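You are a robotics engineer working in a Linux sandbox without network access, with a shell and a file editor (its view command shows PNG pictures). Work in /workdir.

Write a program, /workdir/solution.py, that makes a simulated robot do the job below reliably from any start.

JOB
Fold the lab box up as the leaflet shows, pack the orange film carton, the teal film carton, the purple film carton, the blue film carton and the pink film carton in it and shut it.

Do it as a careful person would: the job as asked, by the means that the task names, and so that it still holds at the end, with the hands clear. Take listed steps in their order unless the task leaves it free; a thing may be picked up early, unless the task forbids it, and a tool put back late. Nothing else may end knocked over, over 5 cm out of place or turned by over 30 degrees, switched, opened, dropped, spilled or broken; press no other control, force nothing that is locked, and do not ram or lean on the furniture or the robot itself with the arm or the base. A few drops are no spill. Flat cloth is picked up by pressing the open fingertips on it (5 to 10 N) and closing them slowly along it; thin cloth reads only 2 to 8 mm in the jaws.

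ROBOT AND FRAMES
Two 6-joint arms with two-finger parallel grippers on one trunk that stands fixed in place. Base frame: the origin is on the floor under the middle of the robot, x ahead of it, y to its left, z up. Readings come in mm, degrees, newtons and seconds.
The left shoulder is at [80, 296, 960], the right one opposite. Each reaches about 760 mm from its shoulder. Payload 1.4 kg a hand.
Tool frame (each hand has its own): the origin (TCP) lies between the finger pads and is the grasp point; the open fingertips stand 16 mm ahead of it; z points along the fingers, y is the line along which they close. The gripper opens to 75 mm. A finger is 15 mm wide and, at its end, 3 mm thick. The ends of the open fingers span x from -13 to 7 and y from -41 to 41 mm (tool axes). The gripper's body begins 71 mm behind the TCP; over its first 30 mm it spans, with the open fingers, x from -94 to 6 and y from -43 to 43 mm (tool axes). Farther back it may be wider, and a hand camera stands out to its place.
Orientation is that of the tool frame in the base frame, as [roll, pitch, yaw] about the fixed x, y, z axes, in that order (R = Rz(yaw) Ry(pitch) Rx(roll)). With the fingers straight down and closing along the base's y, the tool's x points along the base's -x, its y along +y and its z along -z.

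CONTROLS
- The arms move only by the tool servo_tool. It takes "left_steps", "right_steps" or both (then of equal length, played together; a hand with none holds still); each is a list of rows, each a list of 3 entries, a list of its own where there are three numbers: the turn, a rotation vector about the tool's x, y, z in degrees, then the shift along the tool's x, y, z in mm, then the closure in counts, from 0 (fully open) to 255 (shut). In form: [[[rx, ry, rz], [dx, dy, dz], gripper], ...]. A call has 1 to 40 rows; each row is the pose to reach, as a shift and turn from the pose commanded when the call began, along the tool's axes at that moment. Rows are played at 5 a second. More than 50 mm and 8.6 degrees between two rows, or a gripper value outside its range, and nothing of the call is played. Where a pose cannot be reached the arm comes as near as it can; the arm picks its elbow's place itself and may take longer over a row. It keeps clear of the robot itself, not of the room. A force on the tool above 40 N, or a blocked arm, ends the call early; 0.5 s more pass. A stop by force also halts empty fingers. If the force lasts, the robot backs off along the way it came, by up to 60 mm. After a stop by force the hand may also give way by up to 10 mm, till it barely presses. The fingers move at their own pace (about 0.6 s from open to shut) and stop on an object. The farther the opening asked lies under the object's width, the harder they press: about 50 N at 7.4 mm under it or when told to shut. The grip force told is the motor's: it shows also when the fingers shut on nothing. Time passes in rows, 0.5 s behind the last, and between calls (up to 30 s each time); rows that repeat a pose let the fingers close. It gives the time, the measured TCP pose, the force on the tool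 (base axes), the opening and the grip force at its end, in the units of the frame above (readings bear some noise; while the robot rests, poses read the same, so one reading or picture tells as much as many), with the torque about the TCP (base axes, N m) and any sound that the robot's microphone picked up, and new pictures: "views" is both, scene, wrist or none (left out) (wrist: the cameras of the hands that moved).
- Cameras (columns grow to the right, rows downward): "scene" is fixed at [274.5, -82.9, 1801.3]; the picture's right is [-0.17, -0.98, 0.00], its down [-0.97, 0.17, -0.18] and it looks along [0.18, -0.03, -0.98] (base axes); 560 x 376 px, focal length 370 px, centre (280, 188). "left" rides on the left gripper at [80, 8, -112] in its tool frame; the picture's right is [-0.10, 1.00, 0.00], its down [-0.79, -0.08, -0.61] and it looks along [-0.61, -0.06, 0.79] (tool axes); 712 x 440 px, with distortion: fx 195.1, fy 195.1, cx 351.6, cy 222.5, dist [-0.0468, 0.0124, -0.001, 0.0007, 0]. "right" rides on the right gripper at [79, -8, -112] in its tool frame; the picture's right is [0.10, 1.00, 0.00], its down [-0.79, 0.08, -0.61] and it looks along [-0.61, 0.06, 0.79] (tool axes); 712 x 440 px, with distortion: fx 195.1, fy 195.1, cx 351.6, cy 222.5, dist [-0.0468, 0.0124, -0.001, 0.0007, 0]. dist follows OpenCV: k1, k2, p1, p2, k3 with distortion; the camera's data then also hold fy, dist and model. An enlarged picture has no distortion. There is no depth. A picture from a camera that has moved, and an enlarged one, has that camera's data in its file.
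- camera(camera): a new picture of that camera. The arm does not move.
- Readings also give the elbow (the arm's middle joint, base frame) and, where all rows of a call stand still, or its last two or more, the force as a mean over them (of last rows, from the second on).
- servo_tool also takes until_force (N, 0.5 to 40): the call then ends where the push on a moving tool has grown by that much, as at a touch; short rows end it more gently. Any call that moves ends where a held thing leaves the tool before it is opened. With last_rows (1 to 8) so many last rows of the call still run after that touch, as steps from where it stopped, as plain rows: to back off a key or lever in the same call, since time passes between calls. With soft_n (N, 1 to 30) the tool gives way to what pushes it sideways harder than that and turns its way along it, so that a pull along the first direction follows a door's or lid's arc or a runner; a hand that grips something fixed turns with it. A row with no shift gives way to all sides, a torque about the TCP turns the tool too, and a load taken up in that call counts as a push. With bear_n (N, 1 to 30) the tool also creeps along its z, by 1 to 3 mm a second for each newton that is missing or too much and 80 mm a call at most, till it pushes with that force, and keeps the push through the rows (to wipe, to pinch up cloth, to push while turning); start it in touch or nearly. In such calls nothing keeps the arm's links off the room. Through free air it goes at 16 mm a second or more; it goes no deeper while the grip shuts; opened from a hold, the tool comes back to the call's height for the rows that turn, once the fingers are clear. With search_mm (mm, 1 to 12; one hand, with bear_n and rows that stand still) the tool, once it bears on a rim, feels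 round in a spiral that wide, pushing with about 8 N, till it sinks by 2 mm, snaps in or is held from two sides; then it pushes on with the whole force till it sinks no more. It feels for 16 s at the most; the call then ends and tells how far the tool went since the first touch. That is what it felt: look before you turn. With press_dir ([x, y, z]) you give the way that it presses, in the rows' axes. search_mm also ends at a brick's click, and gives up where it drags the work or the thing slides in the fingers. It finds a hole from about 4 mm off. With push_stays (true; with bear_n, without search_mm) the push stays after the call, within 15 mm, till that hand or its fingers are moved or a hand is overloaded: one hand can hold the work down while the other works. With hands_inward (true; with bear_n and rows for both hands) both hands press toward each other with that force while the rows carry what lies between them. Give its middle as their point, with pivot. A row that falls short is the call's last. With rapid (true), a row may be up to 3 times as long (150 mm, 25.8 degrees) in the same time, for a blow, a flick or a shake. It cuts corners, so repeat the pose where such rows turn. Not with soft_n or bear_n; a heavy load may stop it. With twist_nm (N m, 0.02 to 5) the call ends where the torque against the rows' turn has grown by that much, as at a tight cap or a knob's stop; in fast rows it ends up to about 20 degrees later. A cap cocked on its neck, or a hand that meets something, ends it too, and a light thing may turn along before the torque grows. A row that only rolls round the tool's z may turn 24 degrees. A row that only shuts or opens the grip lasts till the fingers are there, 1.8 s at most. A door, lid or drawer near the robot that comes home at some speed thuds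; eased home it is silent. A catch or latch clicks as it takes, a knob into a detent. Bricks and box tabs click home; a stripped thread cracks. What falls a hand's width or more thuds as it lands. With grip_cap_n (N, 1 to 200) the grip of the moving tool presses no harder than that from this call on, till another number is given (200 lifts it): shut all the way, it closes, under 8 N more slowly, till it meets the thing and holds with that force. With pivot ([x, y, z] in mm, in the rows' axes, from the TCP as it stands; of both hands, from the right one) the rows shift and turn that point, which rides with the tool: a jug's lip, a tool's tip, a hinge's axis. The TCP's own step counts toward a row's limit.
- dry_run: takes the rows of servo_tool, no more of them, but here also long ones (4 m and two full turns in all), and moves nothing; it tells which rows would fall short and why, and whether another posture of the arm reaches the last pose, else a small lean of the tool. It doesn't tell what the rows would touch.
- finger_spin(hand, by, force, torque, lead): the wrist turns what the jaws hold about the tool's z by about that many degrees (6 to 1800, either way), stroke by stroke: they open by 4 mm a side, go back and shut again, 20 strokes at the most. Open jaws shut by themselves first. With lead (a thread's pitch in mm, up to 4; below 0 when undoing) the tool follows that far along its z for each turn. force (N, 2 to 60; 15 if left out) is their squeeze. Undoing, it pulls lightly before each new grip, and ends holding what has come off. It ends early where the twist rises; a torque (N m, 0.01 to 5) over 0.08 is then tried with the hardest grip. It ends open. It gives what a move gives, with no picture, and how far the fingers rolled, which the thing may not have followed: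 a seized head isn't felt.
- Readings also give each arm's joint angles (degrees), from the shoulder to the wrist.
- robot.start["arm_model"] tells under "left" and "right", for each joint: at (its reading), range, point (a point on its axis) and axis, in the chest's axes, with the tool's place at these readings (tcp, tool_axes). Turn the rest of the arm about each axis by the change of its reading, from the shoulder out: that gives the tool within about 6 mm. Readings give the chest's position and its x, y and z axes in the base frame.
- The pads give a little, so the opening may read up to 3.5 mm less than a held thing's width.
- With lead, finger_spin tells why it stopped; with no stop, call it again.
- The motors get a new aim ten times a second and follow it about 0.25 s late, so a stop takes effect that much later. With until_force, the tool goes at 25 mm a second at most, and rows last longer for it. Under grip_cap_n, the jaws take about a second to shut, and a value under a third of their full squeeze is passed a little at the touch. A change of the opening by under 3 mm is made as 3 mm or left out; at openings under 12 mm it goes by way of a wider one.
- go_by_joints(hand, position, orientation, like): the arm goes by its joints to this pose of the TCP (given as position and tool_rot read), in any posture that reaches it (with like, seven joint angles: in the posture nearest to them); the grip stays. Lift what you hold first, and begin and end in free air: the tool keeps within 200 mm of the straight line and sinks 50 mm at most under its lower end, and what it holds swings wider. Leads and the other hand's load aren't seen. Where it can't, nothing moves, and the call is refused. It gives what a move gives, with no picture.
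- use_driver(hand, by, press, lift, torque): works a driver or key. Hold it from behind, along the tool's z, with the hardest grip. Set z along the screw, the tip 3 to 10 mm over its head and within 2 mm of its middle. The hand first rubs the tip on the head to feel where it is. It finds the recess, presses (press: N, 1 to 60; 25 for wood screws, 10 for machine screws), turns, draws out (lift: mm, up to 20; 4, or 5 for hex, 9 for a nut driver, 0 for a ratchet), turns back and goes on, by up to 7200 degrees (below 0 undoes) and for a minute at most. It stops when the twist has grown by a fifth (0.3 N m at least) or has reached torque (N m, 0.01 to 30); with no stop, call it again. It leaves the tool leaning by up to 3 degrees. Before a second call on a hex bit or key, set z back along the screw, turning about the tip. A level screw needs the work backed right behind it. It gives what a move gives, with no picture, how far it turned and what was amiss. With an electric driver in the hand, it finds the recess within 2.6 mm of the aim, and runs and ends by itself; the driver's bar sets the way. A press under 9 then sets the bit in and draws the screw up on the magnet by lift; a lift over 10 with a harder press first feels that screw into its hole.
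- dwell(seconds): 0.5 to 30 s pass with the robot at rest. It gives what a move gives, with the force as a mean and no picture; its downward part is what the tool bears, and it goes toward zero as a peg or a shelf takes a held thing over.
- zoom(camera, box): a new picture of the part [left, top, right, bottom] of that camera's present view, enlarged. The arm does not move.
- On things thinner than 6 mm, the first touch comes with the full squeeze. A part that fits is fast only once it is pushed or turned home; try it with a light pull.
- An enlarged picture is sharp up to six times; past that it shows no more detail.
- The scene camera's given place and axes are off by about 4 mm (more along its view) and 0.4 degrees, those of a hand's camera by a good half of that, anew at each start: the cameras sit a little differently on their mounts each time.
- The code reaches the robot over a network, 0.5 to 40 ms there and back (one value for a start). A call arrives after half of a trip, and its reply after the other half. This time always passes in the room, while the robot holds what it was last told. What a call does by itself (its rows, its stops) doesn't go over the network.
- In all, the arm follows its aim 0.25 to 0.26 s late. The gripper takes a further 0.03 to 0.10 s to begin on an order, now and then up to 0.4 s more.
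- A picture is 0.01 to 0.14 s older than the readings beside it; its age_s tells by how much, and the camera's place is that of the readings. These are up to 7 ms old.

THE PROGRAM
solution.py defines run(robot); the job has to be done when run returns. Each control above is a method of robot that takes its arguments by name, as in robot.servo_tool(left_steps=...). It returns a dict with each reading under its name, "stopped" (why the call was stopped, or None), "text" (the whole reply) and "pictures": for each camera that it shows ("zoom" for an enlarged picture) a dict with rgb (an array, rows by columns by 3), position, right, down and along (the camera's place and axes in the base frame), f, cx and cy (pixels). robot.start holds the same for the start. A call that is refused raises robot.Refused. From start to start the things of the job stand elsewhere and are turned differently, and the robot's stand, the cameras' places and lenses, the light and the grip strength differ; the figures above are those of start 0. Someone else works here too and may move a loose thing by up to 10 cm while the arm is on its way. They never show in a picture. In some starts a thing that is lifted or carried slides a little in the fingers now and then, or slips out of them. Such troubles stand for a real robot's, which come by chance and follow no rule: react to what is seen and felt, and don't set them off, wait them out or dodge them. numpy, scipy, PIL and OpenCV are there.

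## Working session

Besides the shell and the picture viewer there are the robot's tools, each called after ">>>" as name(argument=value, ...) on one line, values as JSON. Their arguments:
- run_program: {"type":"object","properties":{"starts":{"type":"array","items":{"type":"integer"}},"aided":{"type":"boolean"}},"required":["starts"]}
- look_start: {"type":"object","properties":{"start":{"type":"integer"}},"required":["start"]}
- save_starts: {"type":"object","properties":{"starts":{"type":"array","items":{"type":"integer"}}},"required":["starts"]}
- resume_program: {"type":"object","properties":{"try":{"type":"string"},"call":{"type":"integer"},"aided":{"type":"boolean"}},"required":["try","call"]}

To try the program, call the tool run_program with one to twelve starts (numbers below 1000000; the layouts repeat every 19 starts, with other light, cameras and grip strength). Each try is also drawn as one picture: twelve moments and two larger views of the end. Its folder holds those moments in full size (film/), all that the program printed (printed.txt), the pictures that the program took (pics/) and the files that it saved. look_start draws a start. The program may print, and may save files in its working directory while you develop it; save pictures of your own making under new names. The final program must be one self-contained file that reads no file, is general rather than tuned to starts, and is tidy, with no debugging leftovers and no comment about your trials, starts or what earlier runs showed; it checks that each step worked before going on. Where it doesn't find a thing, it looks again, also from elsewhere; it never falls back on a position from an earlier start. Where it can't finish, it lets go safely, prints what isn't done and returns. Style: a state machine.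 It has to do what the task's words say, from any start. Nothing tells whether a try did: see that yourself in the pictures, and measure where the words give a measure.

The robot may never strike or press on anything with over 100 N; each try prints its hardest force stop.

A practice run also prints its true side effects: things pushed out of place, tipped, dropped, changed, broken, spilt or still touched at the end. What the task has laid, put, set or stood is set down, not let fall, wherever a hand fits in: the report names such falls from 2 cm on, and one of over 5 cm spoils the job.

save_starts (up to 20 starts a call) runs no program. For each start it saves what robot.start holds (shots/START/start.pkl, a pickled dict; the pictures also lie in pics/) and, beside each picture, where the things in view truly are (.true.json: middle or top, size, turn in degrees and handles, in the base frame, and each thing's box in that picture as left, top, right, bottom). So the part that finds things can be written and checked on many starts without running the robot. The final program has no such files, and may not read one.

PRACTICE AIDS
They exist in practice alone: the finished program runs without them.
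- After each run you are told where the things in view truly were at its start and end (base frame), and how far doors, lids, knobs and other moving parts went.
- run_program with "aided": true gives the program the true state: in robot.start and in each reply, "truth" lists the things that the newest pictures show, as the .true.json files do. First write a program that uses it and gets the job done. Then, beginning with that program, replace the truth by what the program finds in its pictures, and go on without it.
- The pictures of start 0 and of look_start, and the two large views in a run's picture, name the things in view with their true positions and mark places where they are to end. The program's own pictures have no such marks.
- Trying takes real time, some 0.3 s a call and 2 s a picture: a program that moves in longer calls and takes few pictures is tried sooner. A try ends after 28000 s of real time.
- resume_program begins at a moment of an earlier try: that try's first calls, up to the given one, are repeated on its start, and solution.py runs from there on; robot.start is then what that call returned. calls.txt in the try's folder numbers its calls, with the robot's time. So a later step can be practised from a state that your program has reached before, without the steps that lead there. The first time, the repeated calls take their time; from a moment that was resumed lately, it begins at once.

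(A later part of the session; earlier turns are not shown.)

```bash
cd /workdir && ls && ls src tools && wc -l src/*.py && cat mk
```

```text
__pycache__
lg
mk
pics
runs
shots
sm
solution.py
src
start0
tools
view
src:
a_geom.py
b_model.py
c_picture.py
d_tips.py
dev0.py
dev1.py
e1.py
e2.py
e3.py
e4.py
e5.py
e6.py
e7.py
e8.py
e_fit.py
f_motion.py
g_sight.py
h_cartons.py
k_fold.py
m_pack.py
old
s1.py
v1
v2
v3
v4
x1.py
x2.py
x3.py
x4.py
z_job.py

tools:
bare.py
boxx.py
cal.py
cam.py
camfit.py
camstat.py
camstat2.py
cf.py
clicks.py
colfit.py
dry.py
ed.py
env.py
errfit.py
fr.py
free.py
glob_fit.py
grid2.py
hand.py
handrect.py
kinfit.py
lay2.py
layouts.py
lidcmp.py
lidstat.py
lidstat2.py
loosestat.py
mont.py
ov.py
pics.py
plot.py
pm.py
pnp0.py
rect.py
replay.py
rimstat.py
s1.py
shots.py
shutstats.py
slides.py
sweep.py
t1.py
t2.py
t3.py
t4.py
t5.py
tm.py
tv.py
wrap.py
   157 src/a_geom.py
   125 src/b_model.py
    41 src/c_picture.py
    34 src/d_tips.py
   121 src/dev0.py
    48 src/dev1.py
     6 src/e1.py
    22 src/e2.py
    13 src/e3.py
    26 src/e4.py
    18 src/e5.py
     4 src/e6.py
    12 src/e7.py
    19 src/e8.py
   163 src/e_fit.py
   203 src/f_motion.py
   197 src/g_sight.py
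    96 src/h_cartons.py
   407 src/k_fold.py
   369 src/m_pack.py
    16 src/s1.py
   268 src/x1.py
    11 src/x2.py
     9 src/x3.py
    21 src/x4.py
   263 src/z_job.py
  2669 total
#!/bin/bash
# ./mk 'STOP="x";FROM="074_start5@100"' [extra.py]
cd /workdir; cat src/[a-z]_*.py src/dev0.py src/dev1.py > solution.py; echo "$1" >> solution.py; [ -n "$2" ] && cat src/$2.py >> solution.py; python3 -m py_compile solution.py
```

```bash
cd /workdir && python3 tools/wrap.py; cat src/[a-z]_*.py > solution.py; python3 -m py_compile solution.py; wc solution.py; awk '{ if (length($0)>120) print FILENAME": "FNR": "length($0) }' solution.py | head; sed -n 1,520p solution.py
```

```text
  2056  12695 105501 solution.py
"""Folds the lab box from its flat blank, packs the five film cartons in it and shuts it.

A model of the box is fitted to the hand cameras' pictures. It gives the box's place, the angle of
each crease and the errors of both arms. The state machine, Job, is at the end of the file.
Lengths are in mm, angles in degrees and forces in N.
"""

from contextlib import suppress
from itertools import islice, product

import cv2
import numpy as np
from scipy.ndimage import binary_opening
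from scipy.optimize import least_squares
from scipy.spatial import ConvexHull
from scipy.spatial.transform import Rotation

TABLE = 740.0
HANDS = ("left", "right")
SIDE = {"left": 1, "right": -1}


# ---------------------------------------------------------------- poses and arm kinematics

def rot(axis, degrees):
    c, s = np.cos(np.radians(degrees)), np.sin(np.radians(degrees))
    return np.array({"x": [[1, 0, 0], [0, c, -s], [0, s, c]],
                     "y": [[c, 0, s], [0, 1, 0], [-s, 0, c]],
                     "z": [[c, -s, 0], [s, c, 0], [0, 0, 1]]}[axis], float)


def pose(rotation=np.eye(3), position=(0, 0, 0)):
    T = np.eye(4)
    T[:3, :3], T[:3, 3] = rotation, position
    return T


def shift(x, y, z):
    return pose(position=(x, y, z))


def inverse(T):
    return pose(T[:3, :3].T, -T[:3, :3].T @ T[:3, 3])


def apply(T, points):
    return np.asarray(points, float) @ T[:3, :3].T + T[:3, 3]


def distance(A, B):
    return np.linalg.norm((A - B)[:3, 3])


def turn_of(rotation):
    """Rotation vector in degrees."""
    return Rotation.from_matrix(rotation).as_rotvec(degrees=True)


def turned(vector):
    return cv2.Rodrigues(np.radians(np.asarray(vector, float)))[0]


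def blend(A, B, s):
    rotation = A[:3, :3] @ turned(s * turn_of(A[:3, :3].T @ B[:3, :3]))
    return pose(rotation, (1 - s) * A[:3, 3] + s * B[:3, 3])


def unit(v):
    v = np.asarray(v, float)
    return v / np.linalg.norm(v, axis=-1, keepdims=True)


def wrap(degrees, period=360):
    return (degrees + period / 2) % period - period / 2


def yaw_of(T):
    return np.degrees(np.arctan2(T[1, 0], T[0, 0]))


DOWN = np.diag([-1.0, 1.0, -1.0])
SHOULDER, UPPER_ARM, FOREARM, ELBOW_SET, WRIST, HAND, FINGER_SET = 20, 264, 245, 60, 74.2, 166.1, 44
JOINT_RANGE = np.array([[-148, 173], [-88, 118], [2, 175], [-88, 88], [2, 178], [-118, 118]], float)
NO_ERROR = np.zeros(9)   # an arm's errors: by how much each joint angle and the base's place differ from the readings


def other_hand(hand):
    return "right" if hand == "left" else "left"


def arm_base(hand):
    return np.array([60.0, 300.0 * SIDE[hand], 960.0])


def base_error(hand, q, error):
    """The error of the base's place. It fades as the elbow straightens."""
    outward = abs(error[6:] @ rot("z", -SIDE[hand] * q[0])[:, 0])
    return error[6:] * min(max(q[2] - 14, 1) / (4 * outward + 0.1), 1)


def chain(hand, q, error=NO_ERROR):
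    """The tool's pose, and a point and the axis of each joint."""
    s, q = SIDE[hand], q + error[:6]
    links = [("z", -s, q[0], (SHOULDER, 0, 0)), ("y", 1, q[1], (0, 0, UPPER_ARM)),
             ("y", 1, q[2], (-ELBOW_SET, 0, FOREARM)), ("y", 1, q[3], (0, 0, WRIST)),
             ("x", -s, q[4] - 90, (0, 0, 0)), ("z", -s, q[5], (FINGER_SET, 0, HAND))]
    R, p, points, axes = np.eye(3), arm_base(hand) + base_error(hand, q, error), [], []
    for axis, sign, angle, link in links:
        points.append(p)
        axes.append(sign * R[:, "xyz".index(axis)])
        R = R @ rot(axis, sign * angle)
        p = p + R @ link
    return pose(R, p), np.array(points), np.array(axes)


def forward(hand, q, error=NO_ERROR):
    return chain(hand, q, error)[0]


def droop(hand, q):
    """Degrees by which each joint gives under the arm's weight, unseen by its motor."""
    T, points, axes = chain(hand, q)
    return -np.cross(axes, (T[:3, 3] + points[4]) / 2 - points)[:, 2] / 300 * (0, 0.7, 0.5, 1.3, 1.0, 0)


def solve_arm(hand, T, base):
    """Joint angles for a tool pose, and the margin in degrees to a stretched elbow."""
    s = SIDE[hand]
    wrist = apply(T, (-FINGER_SET, 0, -HAND)) - base
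    heading = np.degrees(np.arctan2(wrist[1], wrist[0]))
    M = rot("z", -heading) @ T[:3, :3]
    pitch = np.arctan2(M[0, 2], M[2, 2])
    lean = np.degrees(-np.arcsin(np.clip(M[1, 2], -1, 1)))
    roll = np.degrees(np.arctan2(M[1, 0], M[1, 1]))
    out = np.hypot(wrist[0], wrist[1]) - SHOULDER - WRIST * np.sin(pitch)
    up = wrist[2] - WRIST * np.cos(pitch)
    fore = np.hypot(FOREARM, ELBOW_SET)
    cosine = (out ** 2 + up ** 2 - UPPER_ARM ** 2 - fore ** 2) / (2 * UPPER_ARM * fore)
    bend = np.arccos(np.clip(cosine, -1, 1))
    q2 = np.arctan2(out, up) - np.arctan2(fore * np.sin(bend), UPPER_ARM + fore * np.cos(bend))
    q3 = bend + np.arctan2(ELBOW_SET, FOREARM)
    q = np.array([-s * heading, np.degrees(q2), np.degrees(q3), wrap(np.degrees(pitch - q2 - q3)),
                  90 - s * lean, -s * roll])
    return q, np.degrees(bend) - 12 - 200 * max(cosine - 1, 0)


def joints_for(hand, T, error=NO_ERROR):
    """Joint readings for a tool pose, and the margin in degrees to the nearest limit."""
    offset = error[6:]
    for _ in range(4):
        q, stretch = solve_arm(hand, T, arm_base(hand) + offset)
        change = base_error(hand, q, error) - offset
        if not change.any():
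            break
        offset = offset + 0.85 * change
    q = q - error[:6]
    return q, min((q - JOINT_RANGE[:, 0]).min(), (JOINT_RANGE[:, 1] - q).min(), stretch)


# ---------------------------------------------------------------- the box
# Box frame: origin on the table under the middle of the floor panel, y towards the front wall,
# z up. "far" is the +x side, "near" the -x side. Outlines are those of the flat blank.

CARD = 3.0
SIDE_X, EAR_Y = 81.5, 73.2   # where the creases of the sides and of the ears run


def mirrored(points):
    return [(-x, y) for x, y in points[::-1]]


def symmetric(points):
    return points + mirrored(points)


def build_panels():
    """name: (parent, point on the crease, crease direction, outline)"""
    inner = [(78, 131.6), (75.3, 176.8), (62.7, 176.8), (59.6, 179.8), (29.4, 179.8), (26.7, 176.8)]
    panels = {
        "floor": (None, (0, 0), (1, 0), symmetric([(81.5, -76.5), (81.5, 76.5)])),
        "front": ("floor", (0, 76.5), (1, 0), symmetric([(82.7, 76.5), (82.7, 124.6)])),
        "rim": ("front", (0, 124.6), (1, 0), symmetric([(78.3, 124.6), (78, 131.6)])),
        "inner": ("rim", (0, 131.6), (1, 0), symmetric(inner)),
        "back": ("floor", (0, -76.5), (-1, 0), symmetric([(81.3, -124.3), (81.3, -76.5)])),
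        "lid": ("back", (0, -124.3), (-1, 0), symmetric([(77.3, -267.6), (77.3, -124.3)])),
        "flap": ("lid", (0, -267.6), (-1, 0), symmetric([(59.8, -306.7), (71.6, -267.6)])),
    }
    side = [(81.5, -73.2), (129.2, -73.2), (129.2, 73.2), (81.5, 73.2)]
    front_ear = [(85, 73.2), (127.1, 73.2), (127.1, 113), (117, 132.5), (85, 132.5)]
    back_ear = [(85, -128.1), (117, -128.1), (127.1, -108.6), (127.1, -73.2), (85, -73.2)]
    wing = [(77.3, -260.3), (116.4, -244.5), (116.4, -174.8), (108.7, -159), (101, -147),
            (91.2, -136.7), (85, -132.5), (77.3, -131)]
    for name, s in (("far", 1), ("near", -1)):
        for part, parent, point, axis, outline in (
                ("side", "floor", (s * SIDE_X, 0), (0, -s), side),
                ("front ear", name + " side", (0, EAR_Y), (1, 0), front_ear),
                ("back ear", name + " side", (0, -EAR_Y), (-1, 0), back_ear),
                ("wing", "lid", (s * 77.3, 0), (0, -s), wing)):
            panels[f"{name} {part}"] = (parent, point, axis, outline if s > 0 else mirrored(outline))
    return panels


PANELS = build_panels()
SLOTS = [[(x, 67.5), (x, 72.2), (x + 36.5, 72.2), (x + 36.5, 67.5)] for x in (-63, 26.5)]


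def panel_poses(angles):
    """For each panel, the map from the flat blank to the box folded by these crease angles."""
    poses = {None: np.eye(4)}
    for name, (parent, point, axis, _) in PANELS.items():
        R, p = turned(np.array([*axis, 0]) * angles.get(name, 0.0)), np.array([*point, CARD / 2])
        poses[name] = poses[parent] @ pose(R, p - R @ p)
    return poses


def outline_edges():
    """Samples along the edges of all panels: point, direction, panel, and the crease it lies on (-1 if cut)."""
    rows = []

    def add(a, b, z, panel, crease):
        a, b = np.array([*a, z], float), np.array([*b, z], float)
        count = int(np.linalg.norm(b - a) / 5 - 0.3)
        rows.extend((a + (b - a) * (k + 1) / (count + 1), unit(b - a), panel, crease) for k in range(count))

    for panel, (name, (_, _, _, outline)) in enumerate(PANELS.items()):
        for i, (a, b) in enumerate(zip(outline, outline[1:] + outline[:1])):
            creases = [k for k, (other, (parent, point, axis, _)) in enumerate(PANELS.items())
                       if parent and name in (other, parent)
                       and np.allclose(np.subtract([a, b], point) @ (axis[1], axis[0]), 0)]
            for z in (0, CARD):
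                add(a, b, z, panel, creases[0] if creases else -1)
    for slot in SLOTS:
        for i in (1, 3):
            add(slot[i], slot[(i + 1) % 4], CARD, 0, -1)
    return tuple(np.array(column) for column in zip(*rows))


def solid(points, grow=0.0):
    """The planes that bound the convex hull of points, repeated to a fixed number."""
    planes = np.unique(ConvexHull(points).equations.round(4), axis=0) - (0, 0, 0, grow)
    return np.resize(planes, (12, 4))


def first_hit(solids, eye, points):
    """How far along each ray from the eye it meets a solid: 1 is at the point, infinity nowhere."""
    planes = np.float32(solids).transpose(1, 0, 2)
    away = (planes[..., :3] @ np.float32(eye) + planes[..., 3])[..., None]
    rate = planes[..., :3] @ np.float32(points - eye).T + np.float32(1e-9)
    at = -away / rate
    enter, leave = np.where(rate < 0, at, 0).max(0), np.where(rate > 0, at, np.inf).min(0)
    return np.where((enter < leave) & (enter > 0), enter, np.inf).min(0)


PANEL_NAMES = list(PANELS)
EDGE_POINT, EDGE_DIRECTION, EDGE_PANEL, EDGE_CREASE = outline_edges()
PANEL_SOLIDS = np.array([solid([(x, y, z) for x, y in p[3] for z in (0, CARD)], -0.25) for p in PANELS.values()])


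def carried_by(name):
    """The panels that turn with a crease."""
    return [name] + [n for child, p in PANELS.items() if p[0] == name for n in carried_by(child)]


CARRIES = np.array([[panel in carried_by(crease) for panel in PANELS] for crease in PANELS])


# ---------------------------------------------------------------- the hand's shape

FINGER = [(x, y, z) for xs, thick, z in (((7, -8), 3.5, 16), ((9, -45), 19, -21), ((10, -94), 32, -66))
          for x in xs for y in (0, thick)]
FINGER_SOLID = solid(FINGER, 2)
PALM_SOLID = solid([(x, y, z) for x in (-94, 14) for y in (-56, 56) for z in (-58, -200)])
CAMERA_SOLID = solid([(x, y, z) for x in (0, 112) for y in (-24, 24) for z in (-100, -145)])


def any_inside(solids, points, margin=0.0):
    return ((solids[..., :3] @ points.T + solids[..., 3:]).max(1) < margin).any()


def hand_solids(T, opening, with_camera):
    fingers = [FINGER_SOLID @ np.diag([1, s, 1, 1]) @ shift(0, -s * opening / 2, 0) for s in (1, -1)]
    return np.array(fingers + [PALM_SOLID] + [CAMERA_SOLID] * with_camera) @ inverse(T)


# ---------------------------------------------------------------- pictures

class Picture:
    """A picture with its lens. `place` is the camera's pose as the robot reports it."""

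    def __init__(self, data):
        self.rgb = np.asarray(data["rgb"], np.float32)
        self.height, self.width = self.rgb.shape[:2]
        self.focal = np.array([data["f"], data.get("fy") or data["f"]], float)
        self.centre = np.array([data["cx"], data["cy"]], float) - 0.5
        self.lens = np.zeros(5) if data.get("dist") is None else np.array(data["dist"], float)
        axes = np.column_stack([data["right"], data["down"], data["along"]])
        self.place = pose(Rotation.from_matrix(axes).as_matrix(), data["position"])

    def project(self, points):
        """Pixels of points given in the camera's frame."""
        depth = np.maximum(points[..., 2], 1.0)
        x, y = points[..., 0] / depth, points[..., 1] / depth
        k1, k2, p1, p2, k3 = self.lens
        r = np.minimum(x * x + y * y, 9)
        gain = 1 + r * (k1 + r * (k2 + r * k3))
        bent = np.stack([x * gain + 2 * p1 * x * y + p2 * (r + 2 * x * x),
                         y * gain + p1 * (r + 2 * y * y) + 2 * p2 * x * y], -1)
        return np.clip(bent * self.focal + self.centre, -9999, 9999)

    def rays(self, pixels):
        matrix = np.array([[self.focal[0], 0, self.centre[0]], [0, self.focal[1], self.centre[1]], [0, 0, 1]])
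        flat = cv2.undistortPoints(np.asarray(pixels, float).reshape(-1, 1, 2), matrix, self.lens)[:, 0]
        return unit(np.column_stack([flat, np.ones(len(flat))]))

    def holds(self, pixels, border=3):
        return ((pixels > border) & (pixels < np.array([self.width, self.height]) - 1 - border)).all(-1)


def sample(image, pixels):
    flat = np.asarray(pixels, np.float32).reshape(-1, 2)
    padded = np.resize(flat, (-(-len(flat) // 256), 256, 2))
    values = cv2.remap(image, padded, None, cv2.INTER_LINEAR, borderMode=cv2.BORDER_REPLICATE)
    return values.reshape(-1, *image.shape[2:])[:len(flat)].reshape(*np.shape(pixels)[:-1], *image.shape[2:])


FINGERTIP = np.array([7.0, 0.0, 13.6])   # the corner of the shut fingers that the hand camera sees
TIP_THICKNESS = 3.1


def mount_from_fingertips(picture, mount, opening):
    """Correct a hand camera's place on its tool from an enlarged view of the fingertips over card."""
    eye = mount[:3, 3]
    look = unit((FINGERTIP - eye) * (1, 0, 1))
    up = np.array([look[2], 0, -look[0]])
    step = 0.1
    heights, tips = np.arange(14, -16, -step), []
    warmth = cv2.GaussianBlur(picture.rgb[..., 0] - 0.7 * picture.rgb[..., 2], (0, 0), 1)
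    for s in (-1, 1):
        across = s * (opening / 2 + np.arange(-12, 16, step))
        grid = FINGERTIP + heights[:, None, None] * up + across[None, :, None] * np.array([0, 1, 0])
        patch = sample(warmth, picture.project(apply(inverse(mount), grid)))
        dark = np.percentile(patch, 2)
        card = cv2.morphologyEx(patch, cv2.MORPH_CLOSE, np.ones((1, 71)))
        finger = (patch < (dark + card) / 2) & (card > dark + 8) | (patch < dark + 6)
        count, labels, stats, _ = cv2.connectedComponentsWithStats(
            cv2.morphologyEx(finger.astype(np.uint8), cv2.MORPH_OPEN, np.ones((5, 5))))
        if count < 2:
            return None
        best = 1 + stats[1:, cv2.CC_STAT_AREA].argmax()
        top = stats[best, cv2.CC_STAT_TOP]
        rows = [np.flatnonzero(row == best) for row in labels[top + 8:top + 20]]
        if top == 0 or len(rows) < 12 or not all(10 < len(row) < 70 for row in rows):
            return None
        outer = np.mean([across[row[-1]] for row in rows])
        tips.append(FINGERTIP + heights[top] * up + (0, outer, 0))
    scale = (opening + 2 * TIP_THICKNESS) / (tips[1][1] - tips[0][1])
    return shift(*(FINGERTIP - eye - scale * (np.mean(tips, 0) - eye))) @ mount


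# ---------------------------------------------------------------- fitting the box to a picture
# One vector holds all that is estimated. For each arm: its lasting errors, and the play of its joints,
# which goes with the posture. For the box: x, y and yaw on the table, and every crease's angle.

OFFSET = {"left": slice(0, 9), "right": slice(15, 24)}
PLAY = {"left": slice(9, 15), "right": slice(24, 30)}
PLACE = slice(30, 33)
ANGLES = slice(33, 33 + len(PANELS))
ANGLE = {name: ANGLES.start + i for i, name in enumerate(PANELS)}


def on_table(x, y, yaw=0.0):
    return pose(rot("z", yaw), (x, y, TABLE))


def panel_places(state):
    poses = panel_poses(dict(zip(PANELS, state[ANGLES])))
    return on_table(*state[PLACE]) @ np.array([poses[name] for name in PANELS])


def panel_corners(state):
    return [apply(T, [(x, y, 0) for x, y in panel[3]]) for T, panel in zip(panel_places(state), PANELS.values())]


def edge_points(state):
    T = panel_places(state)[EDGE_PANEL]
    return np.einsum("nij,nj->ni", T[:, :3, :3], EDGE_POINT) + T[:, :3, 3]


class BoxView:
    """A hand camera's picture, compared with the edges that a state would show in it."""

    def __init__(self, picture, hand, arms):
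        self.picture, self.hand, self.mount = picture, hand, arms[hand].mount
        self.postures = {name: (arm.joints, arm.opening) for name, arm in arms.items()}
        rgb = cv2.GaussianBlur(picture.rgb, (0, 0), 0.5)
        light = rgb.sum(-1) + 20
        self.features = np.dstack([(rgb[..., 0] - rgb[..., 2]) / light, np.log(light)])

    def tool(self, state, hand):
        return chain(hand, self.postures[hand][0] + state[PLAY[hand]], state[OFFSET[hand]])

    def camera(self, state):
        return self.tool(state, self.hand)[0] @ self.mount

    def hands(self, state):
        return np.vstack([hand_solids(self.tool(state, hand)[0], self.postures[hand][1], hand != self.hand)
                          for hand in HANDS])

    def locate(self, state, chosen):
        """Points, pixels, pixel steps along a millimetre, and unit normals of the chosen edge samples."""
        T, into = panel_places(state)[EDGE_PANEL[chosen]], inverse(self.camera(state))
        points = np.einsum("nij,nj->ni", T[:, :3, :3], EDGE_POINT[chosen]) + T[:, :3, 3]
        onward = points + np.einsum("nij,nj->ni", T[:, :3, :3], EDGE_DIRECTION[chosen])
        pixels = self.picture.project(apply(into, points))
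        along = self.picture.project(apply(into, onward)) - pixels
        return points, pixels, along, unit(along[:, ::-1] * (1, -1) + 1e-9)

    def visible(self, state, panels=None):
        """The edge samples in sight, and for each the side on which the box ends there (0 within it)."""
        folded = (EDGE_CREASE < 0) | (state[ANGLES][EDGE_CREASE] > 20)
        chosen = np.flatnonzero(folded if panels is None else folded & panels[EDGE_PANEL])
        points, pixels, along, normals = self.locate(state, chosen)
        camera = self.camera(state)
        eye, box = camera[:3, 3], PANEL_SOLIDS @ np.linalg.inv(panel_places(state))
        keep = np.flatnonzero(self.picture.holds(pixels) & (np.linalg.norm(along, axis=1) > 0.2))
        keep = keep[first_hit(np.vstack([box, self.hands(state)]), eye, points[keep]) > 1]
        points = points[keep]
        aside = normals[keep] @ camera[:3, :2].T * ((points - eye) @ camera[:3, 2:3]) * 0.5 / self.picture.focal[0]
        ahead, behind = (np.isinf(first_hit(box, eye, points + k * aside))
                         & np.isinf(first_hit(box, eye, points + 6 * k * aside))
                         for k in (1, -1))
        return chosen[keep], ahead.astype(int) - behind

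    def strength(self, state, edges, offsets, span=0.75):
        """From 0 to 1, how much the picture looks like each edge at these offsets across it."""
        chosen, outward = edges
        _, pixels, along, normals = self.locate(state, chosen)
        across = pixels[:, None] + np.r_[offsets - span, offsets + span][:, None] * normals[:, None]
        values = sum(sample(self.features, across + k * along[:, None]) for k in (-2.7, -0.9, 0.9, 2.7)) / 4
        change = values[:, :len(offsets)] - values[:, len(offsets):]
        colour, light = np.maximum(change[..., 0] * outward[:, None], 0) / 0.03, np.abs(change[..., 1]) / 0.09
        contrast = np.where(outward[:, None] != 0, colour, light) ** 2
        return contrast / (1 + contrast)

    def shares(self, state, chosen):
        """Edge samples that fall on one another in the picture share one vote."""
        _, pixels, along, normals = self.locate(state, chosen)
        apart, spacing = pixels[:, None] - pixels, np.maximum(5 * np.linalg.norm(along, axis=1, keepdims=True), 4)
        across, lengthwise = (np.abs(apart @ axes[..., None])[..., 0] for axes in (normals, unit(along)))
        return 1 / (np.clip(1.5 - across / 1.5, 0, 1) * np.clip(1 - lengthwise / spacing, 0, 1)).sum(1)

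    def score(self, state, printed):
        """How well the edges show. Where print is in sight, which looks like edges, the outline counts for more."""
        chosen, outward = edges = self.visible(state)
        if len(chosen) == 0:
            return 0.0
        strength = self.strength(state, edges, np.array([-0.4, 0.4])).mean(1)
        return np.where(printed & (outward != 0), 2 * strength - 1, strength - 0.25) @ self.shares(state, chosen)

    def agreement(self, state):
        """The share of the box's outline that the picture bears out, and the number of samples on it."""
        chosen, outward = self.visible(state)
        outline = chosen[outward != 0], outward[outward != 0]
        if len(outline[0]) == 0:
            return 0.0, 0
        return (self.strength(state, outline, np.zeros(1), span=1.6) > 0.5).mean(), len(outline[0])

    def slopes(self, state, chosen):
        """How far each sample moves across its edge, in pixels, for each unit of the state."""
        points, pixels, _, normals = self.locate(state, chosen)
        into, panels = inverse(self.camera(state)), panel_places(state)
        per_mm = np.column_stack([((self.picture.project(apply(into, points + step)) - pixels) * normals).sum(1)
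                                  for step in 0.1 * np.eye(3)]) * 10

        def per_degree(centres, axes):
            return np.radians(np.cross(points, per_mm) @ axes.T - per_mm @ np.cross(axes, centres).T)

        centres = np.array([apply(T, (*p[1], CARD / 2)) for T, p in zip(panels, PANELS.values())])
        axes = np.array([T[:3, :2] @ p[2] for T, p in zip(panels, PANELS.values())])
        slopes = np.zeros((len(chosen), len(state)))
        slopes[:, PLAY[self.hand]] = -per_degree(*self.tool(state, self.hand)[1:])
        slopes[:, OFFSET[self.hand]] = np.column_stack([slopes[:, PLAY[self.hand]], -per_mm])
        slopes[:, PLACE] = np.column_stack([per_mm[:, :2], per_degree(centres[:1], np.eye(3)[2:])])
        slopes[:, ANGLES] = per_degree(centres, axes) * CARRIES[:, EDGE_PANEL[chosen]].T
        return slopes

    def refine(self, state, prior, weight, reaches, panels=None):
        """Draw the state onto the picture's edges, sought within ever shorter reaches (pixels).
        `weight` is the inverse covariance of the `prior`; the result's is returned with it."""
        information = weight
        for reach in reaches:
            chosen, outward = self.visible(state, panels)
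            if reach > 3:
                chosen, outward = chosen[outward != 0], outward[outward != 0]
            offsets = np.linspace(-1.5 * reach, 1.5 * reach, int(3 * reach) + 9)
            for _ in range(2 if len(chosen) else 0):
                strength = self.strength(state, (chosen, outward), offsets)
                left, middle, right = strength[:, :-2], strength[:, 1:-1], strength[:, 2:]
                peaks = middle * (middle >= np.maximum(left, right)) * np.exp(-0.5 * (offsets[1:-1] / reach) ** 2)
                best = np.arange(len(chosen)), peaks.argmax(1)
                lopsided = (left - right)[best] / (2 * (left - 2 * middle + right)[best] - 1e-6)
                miss = offsets[1:-1][best[1]] + np.clip(lopsided, -0.5, 0.5) * (offsets[1] - offsets[0])
                trust = (np.clip(peaks[best] - 0.2, 0, None) * np.where(outward != 0, 1.0, 0.5)
                         * self.shares(state, chosen))
                slopes, step = self.slopes(state, chosen), np.zeros(len(state))
                for tolerance in (reach, reach / 2, reach / 4 + 0.2, reach / 8 + 0.4):
                    weighted = slopes.T * trust / (1 + ((miss - slopes @ step) / tolerance) ** 2) ** 2
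                    information = weight + weighted @ slopes
                    step = np.linalg.solve(information, weighted @ miss + weight @ (prior - state))
                state = state + step
        return state, information

    def sweep(self, state, ranges):
        """The state with some creases at the angles, within their ranges, that fit the picture best."""
        steps = {"lid": 1, "back": 6, "flap": 10} if "lid" in ranges else {"back": 1}
        angles = list(product(*[np.linspace(low, high, int((high - low) / steps.get(name, 2)) + 1)
                                for name, (low, high) in ranges.items()]))
        trials = np.repeat([state], len(angles), axis=0)
        trials[:, [ANGLE[name] for name in ranges]] = angles
        return max(trials, key=lambda trial: self.score(trial, "lid" in ranges))
```

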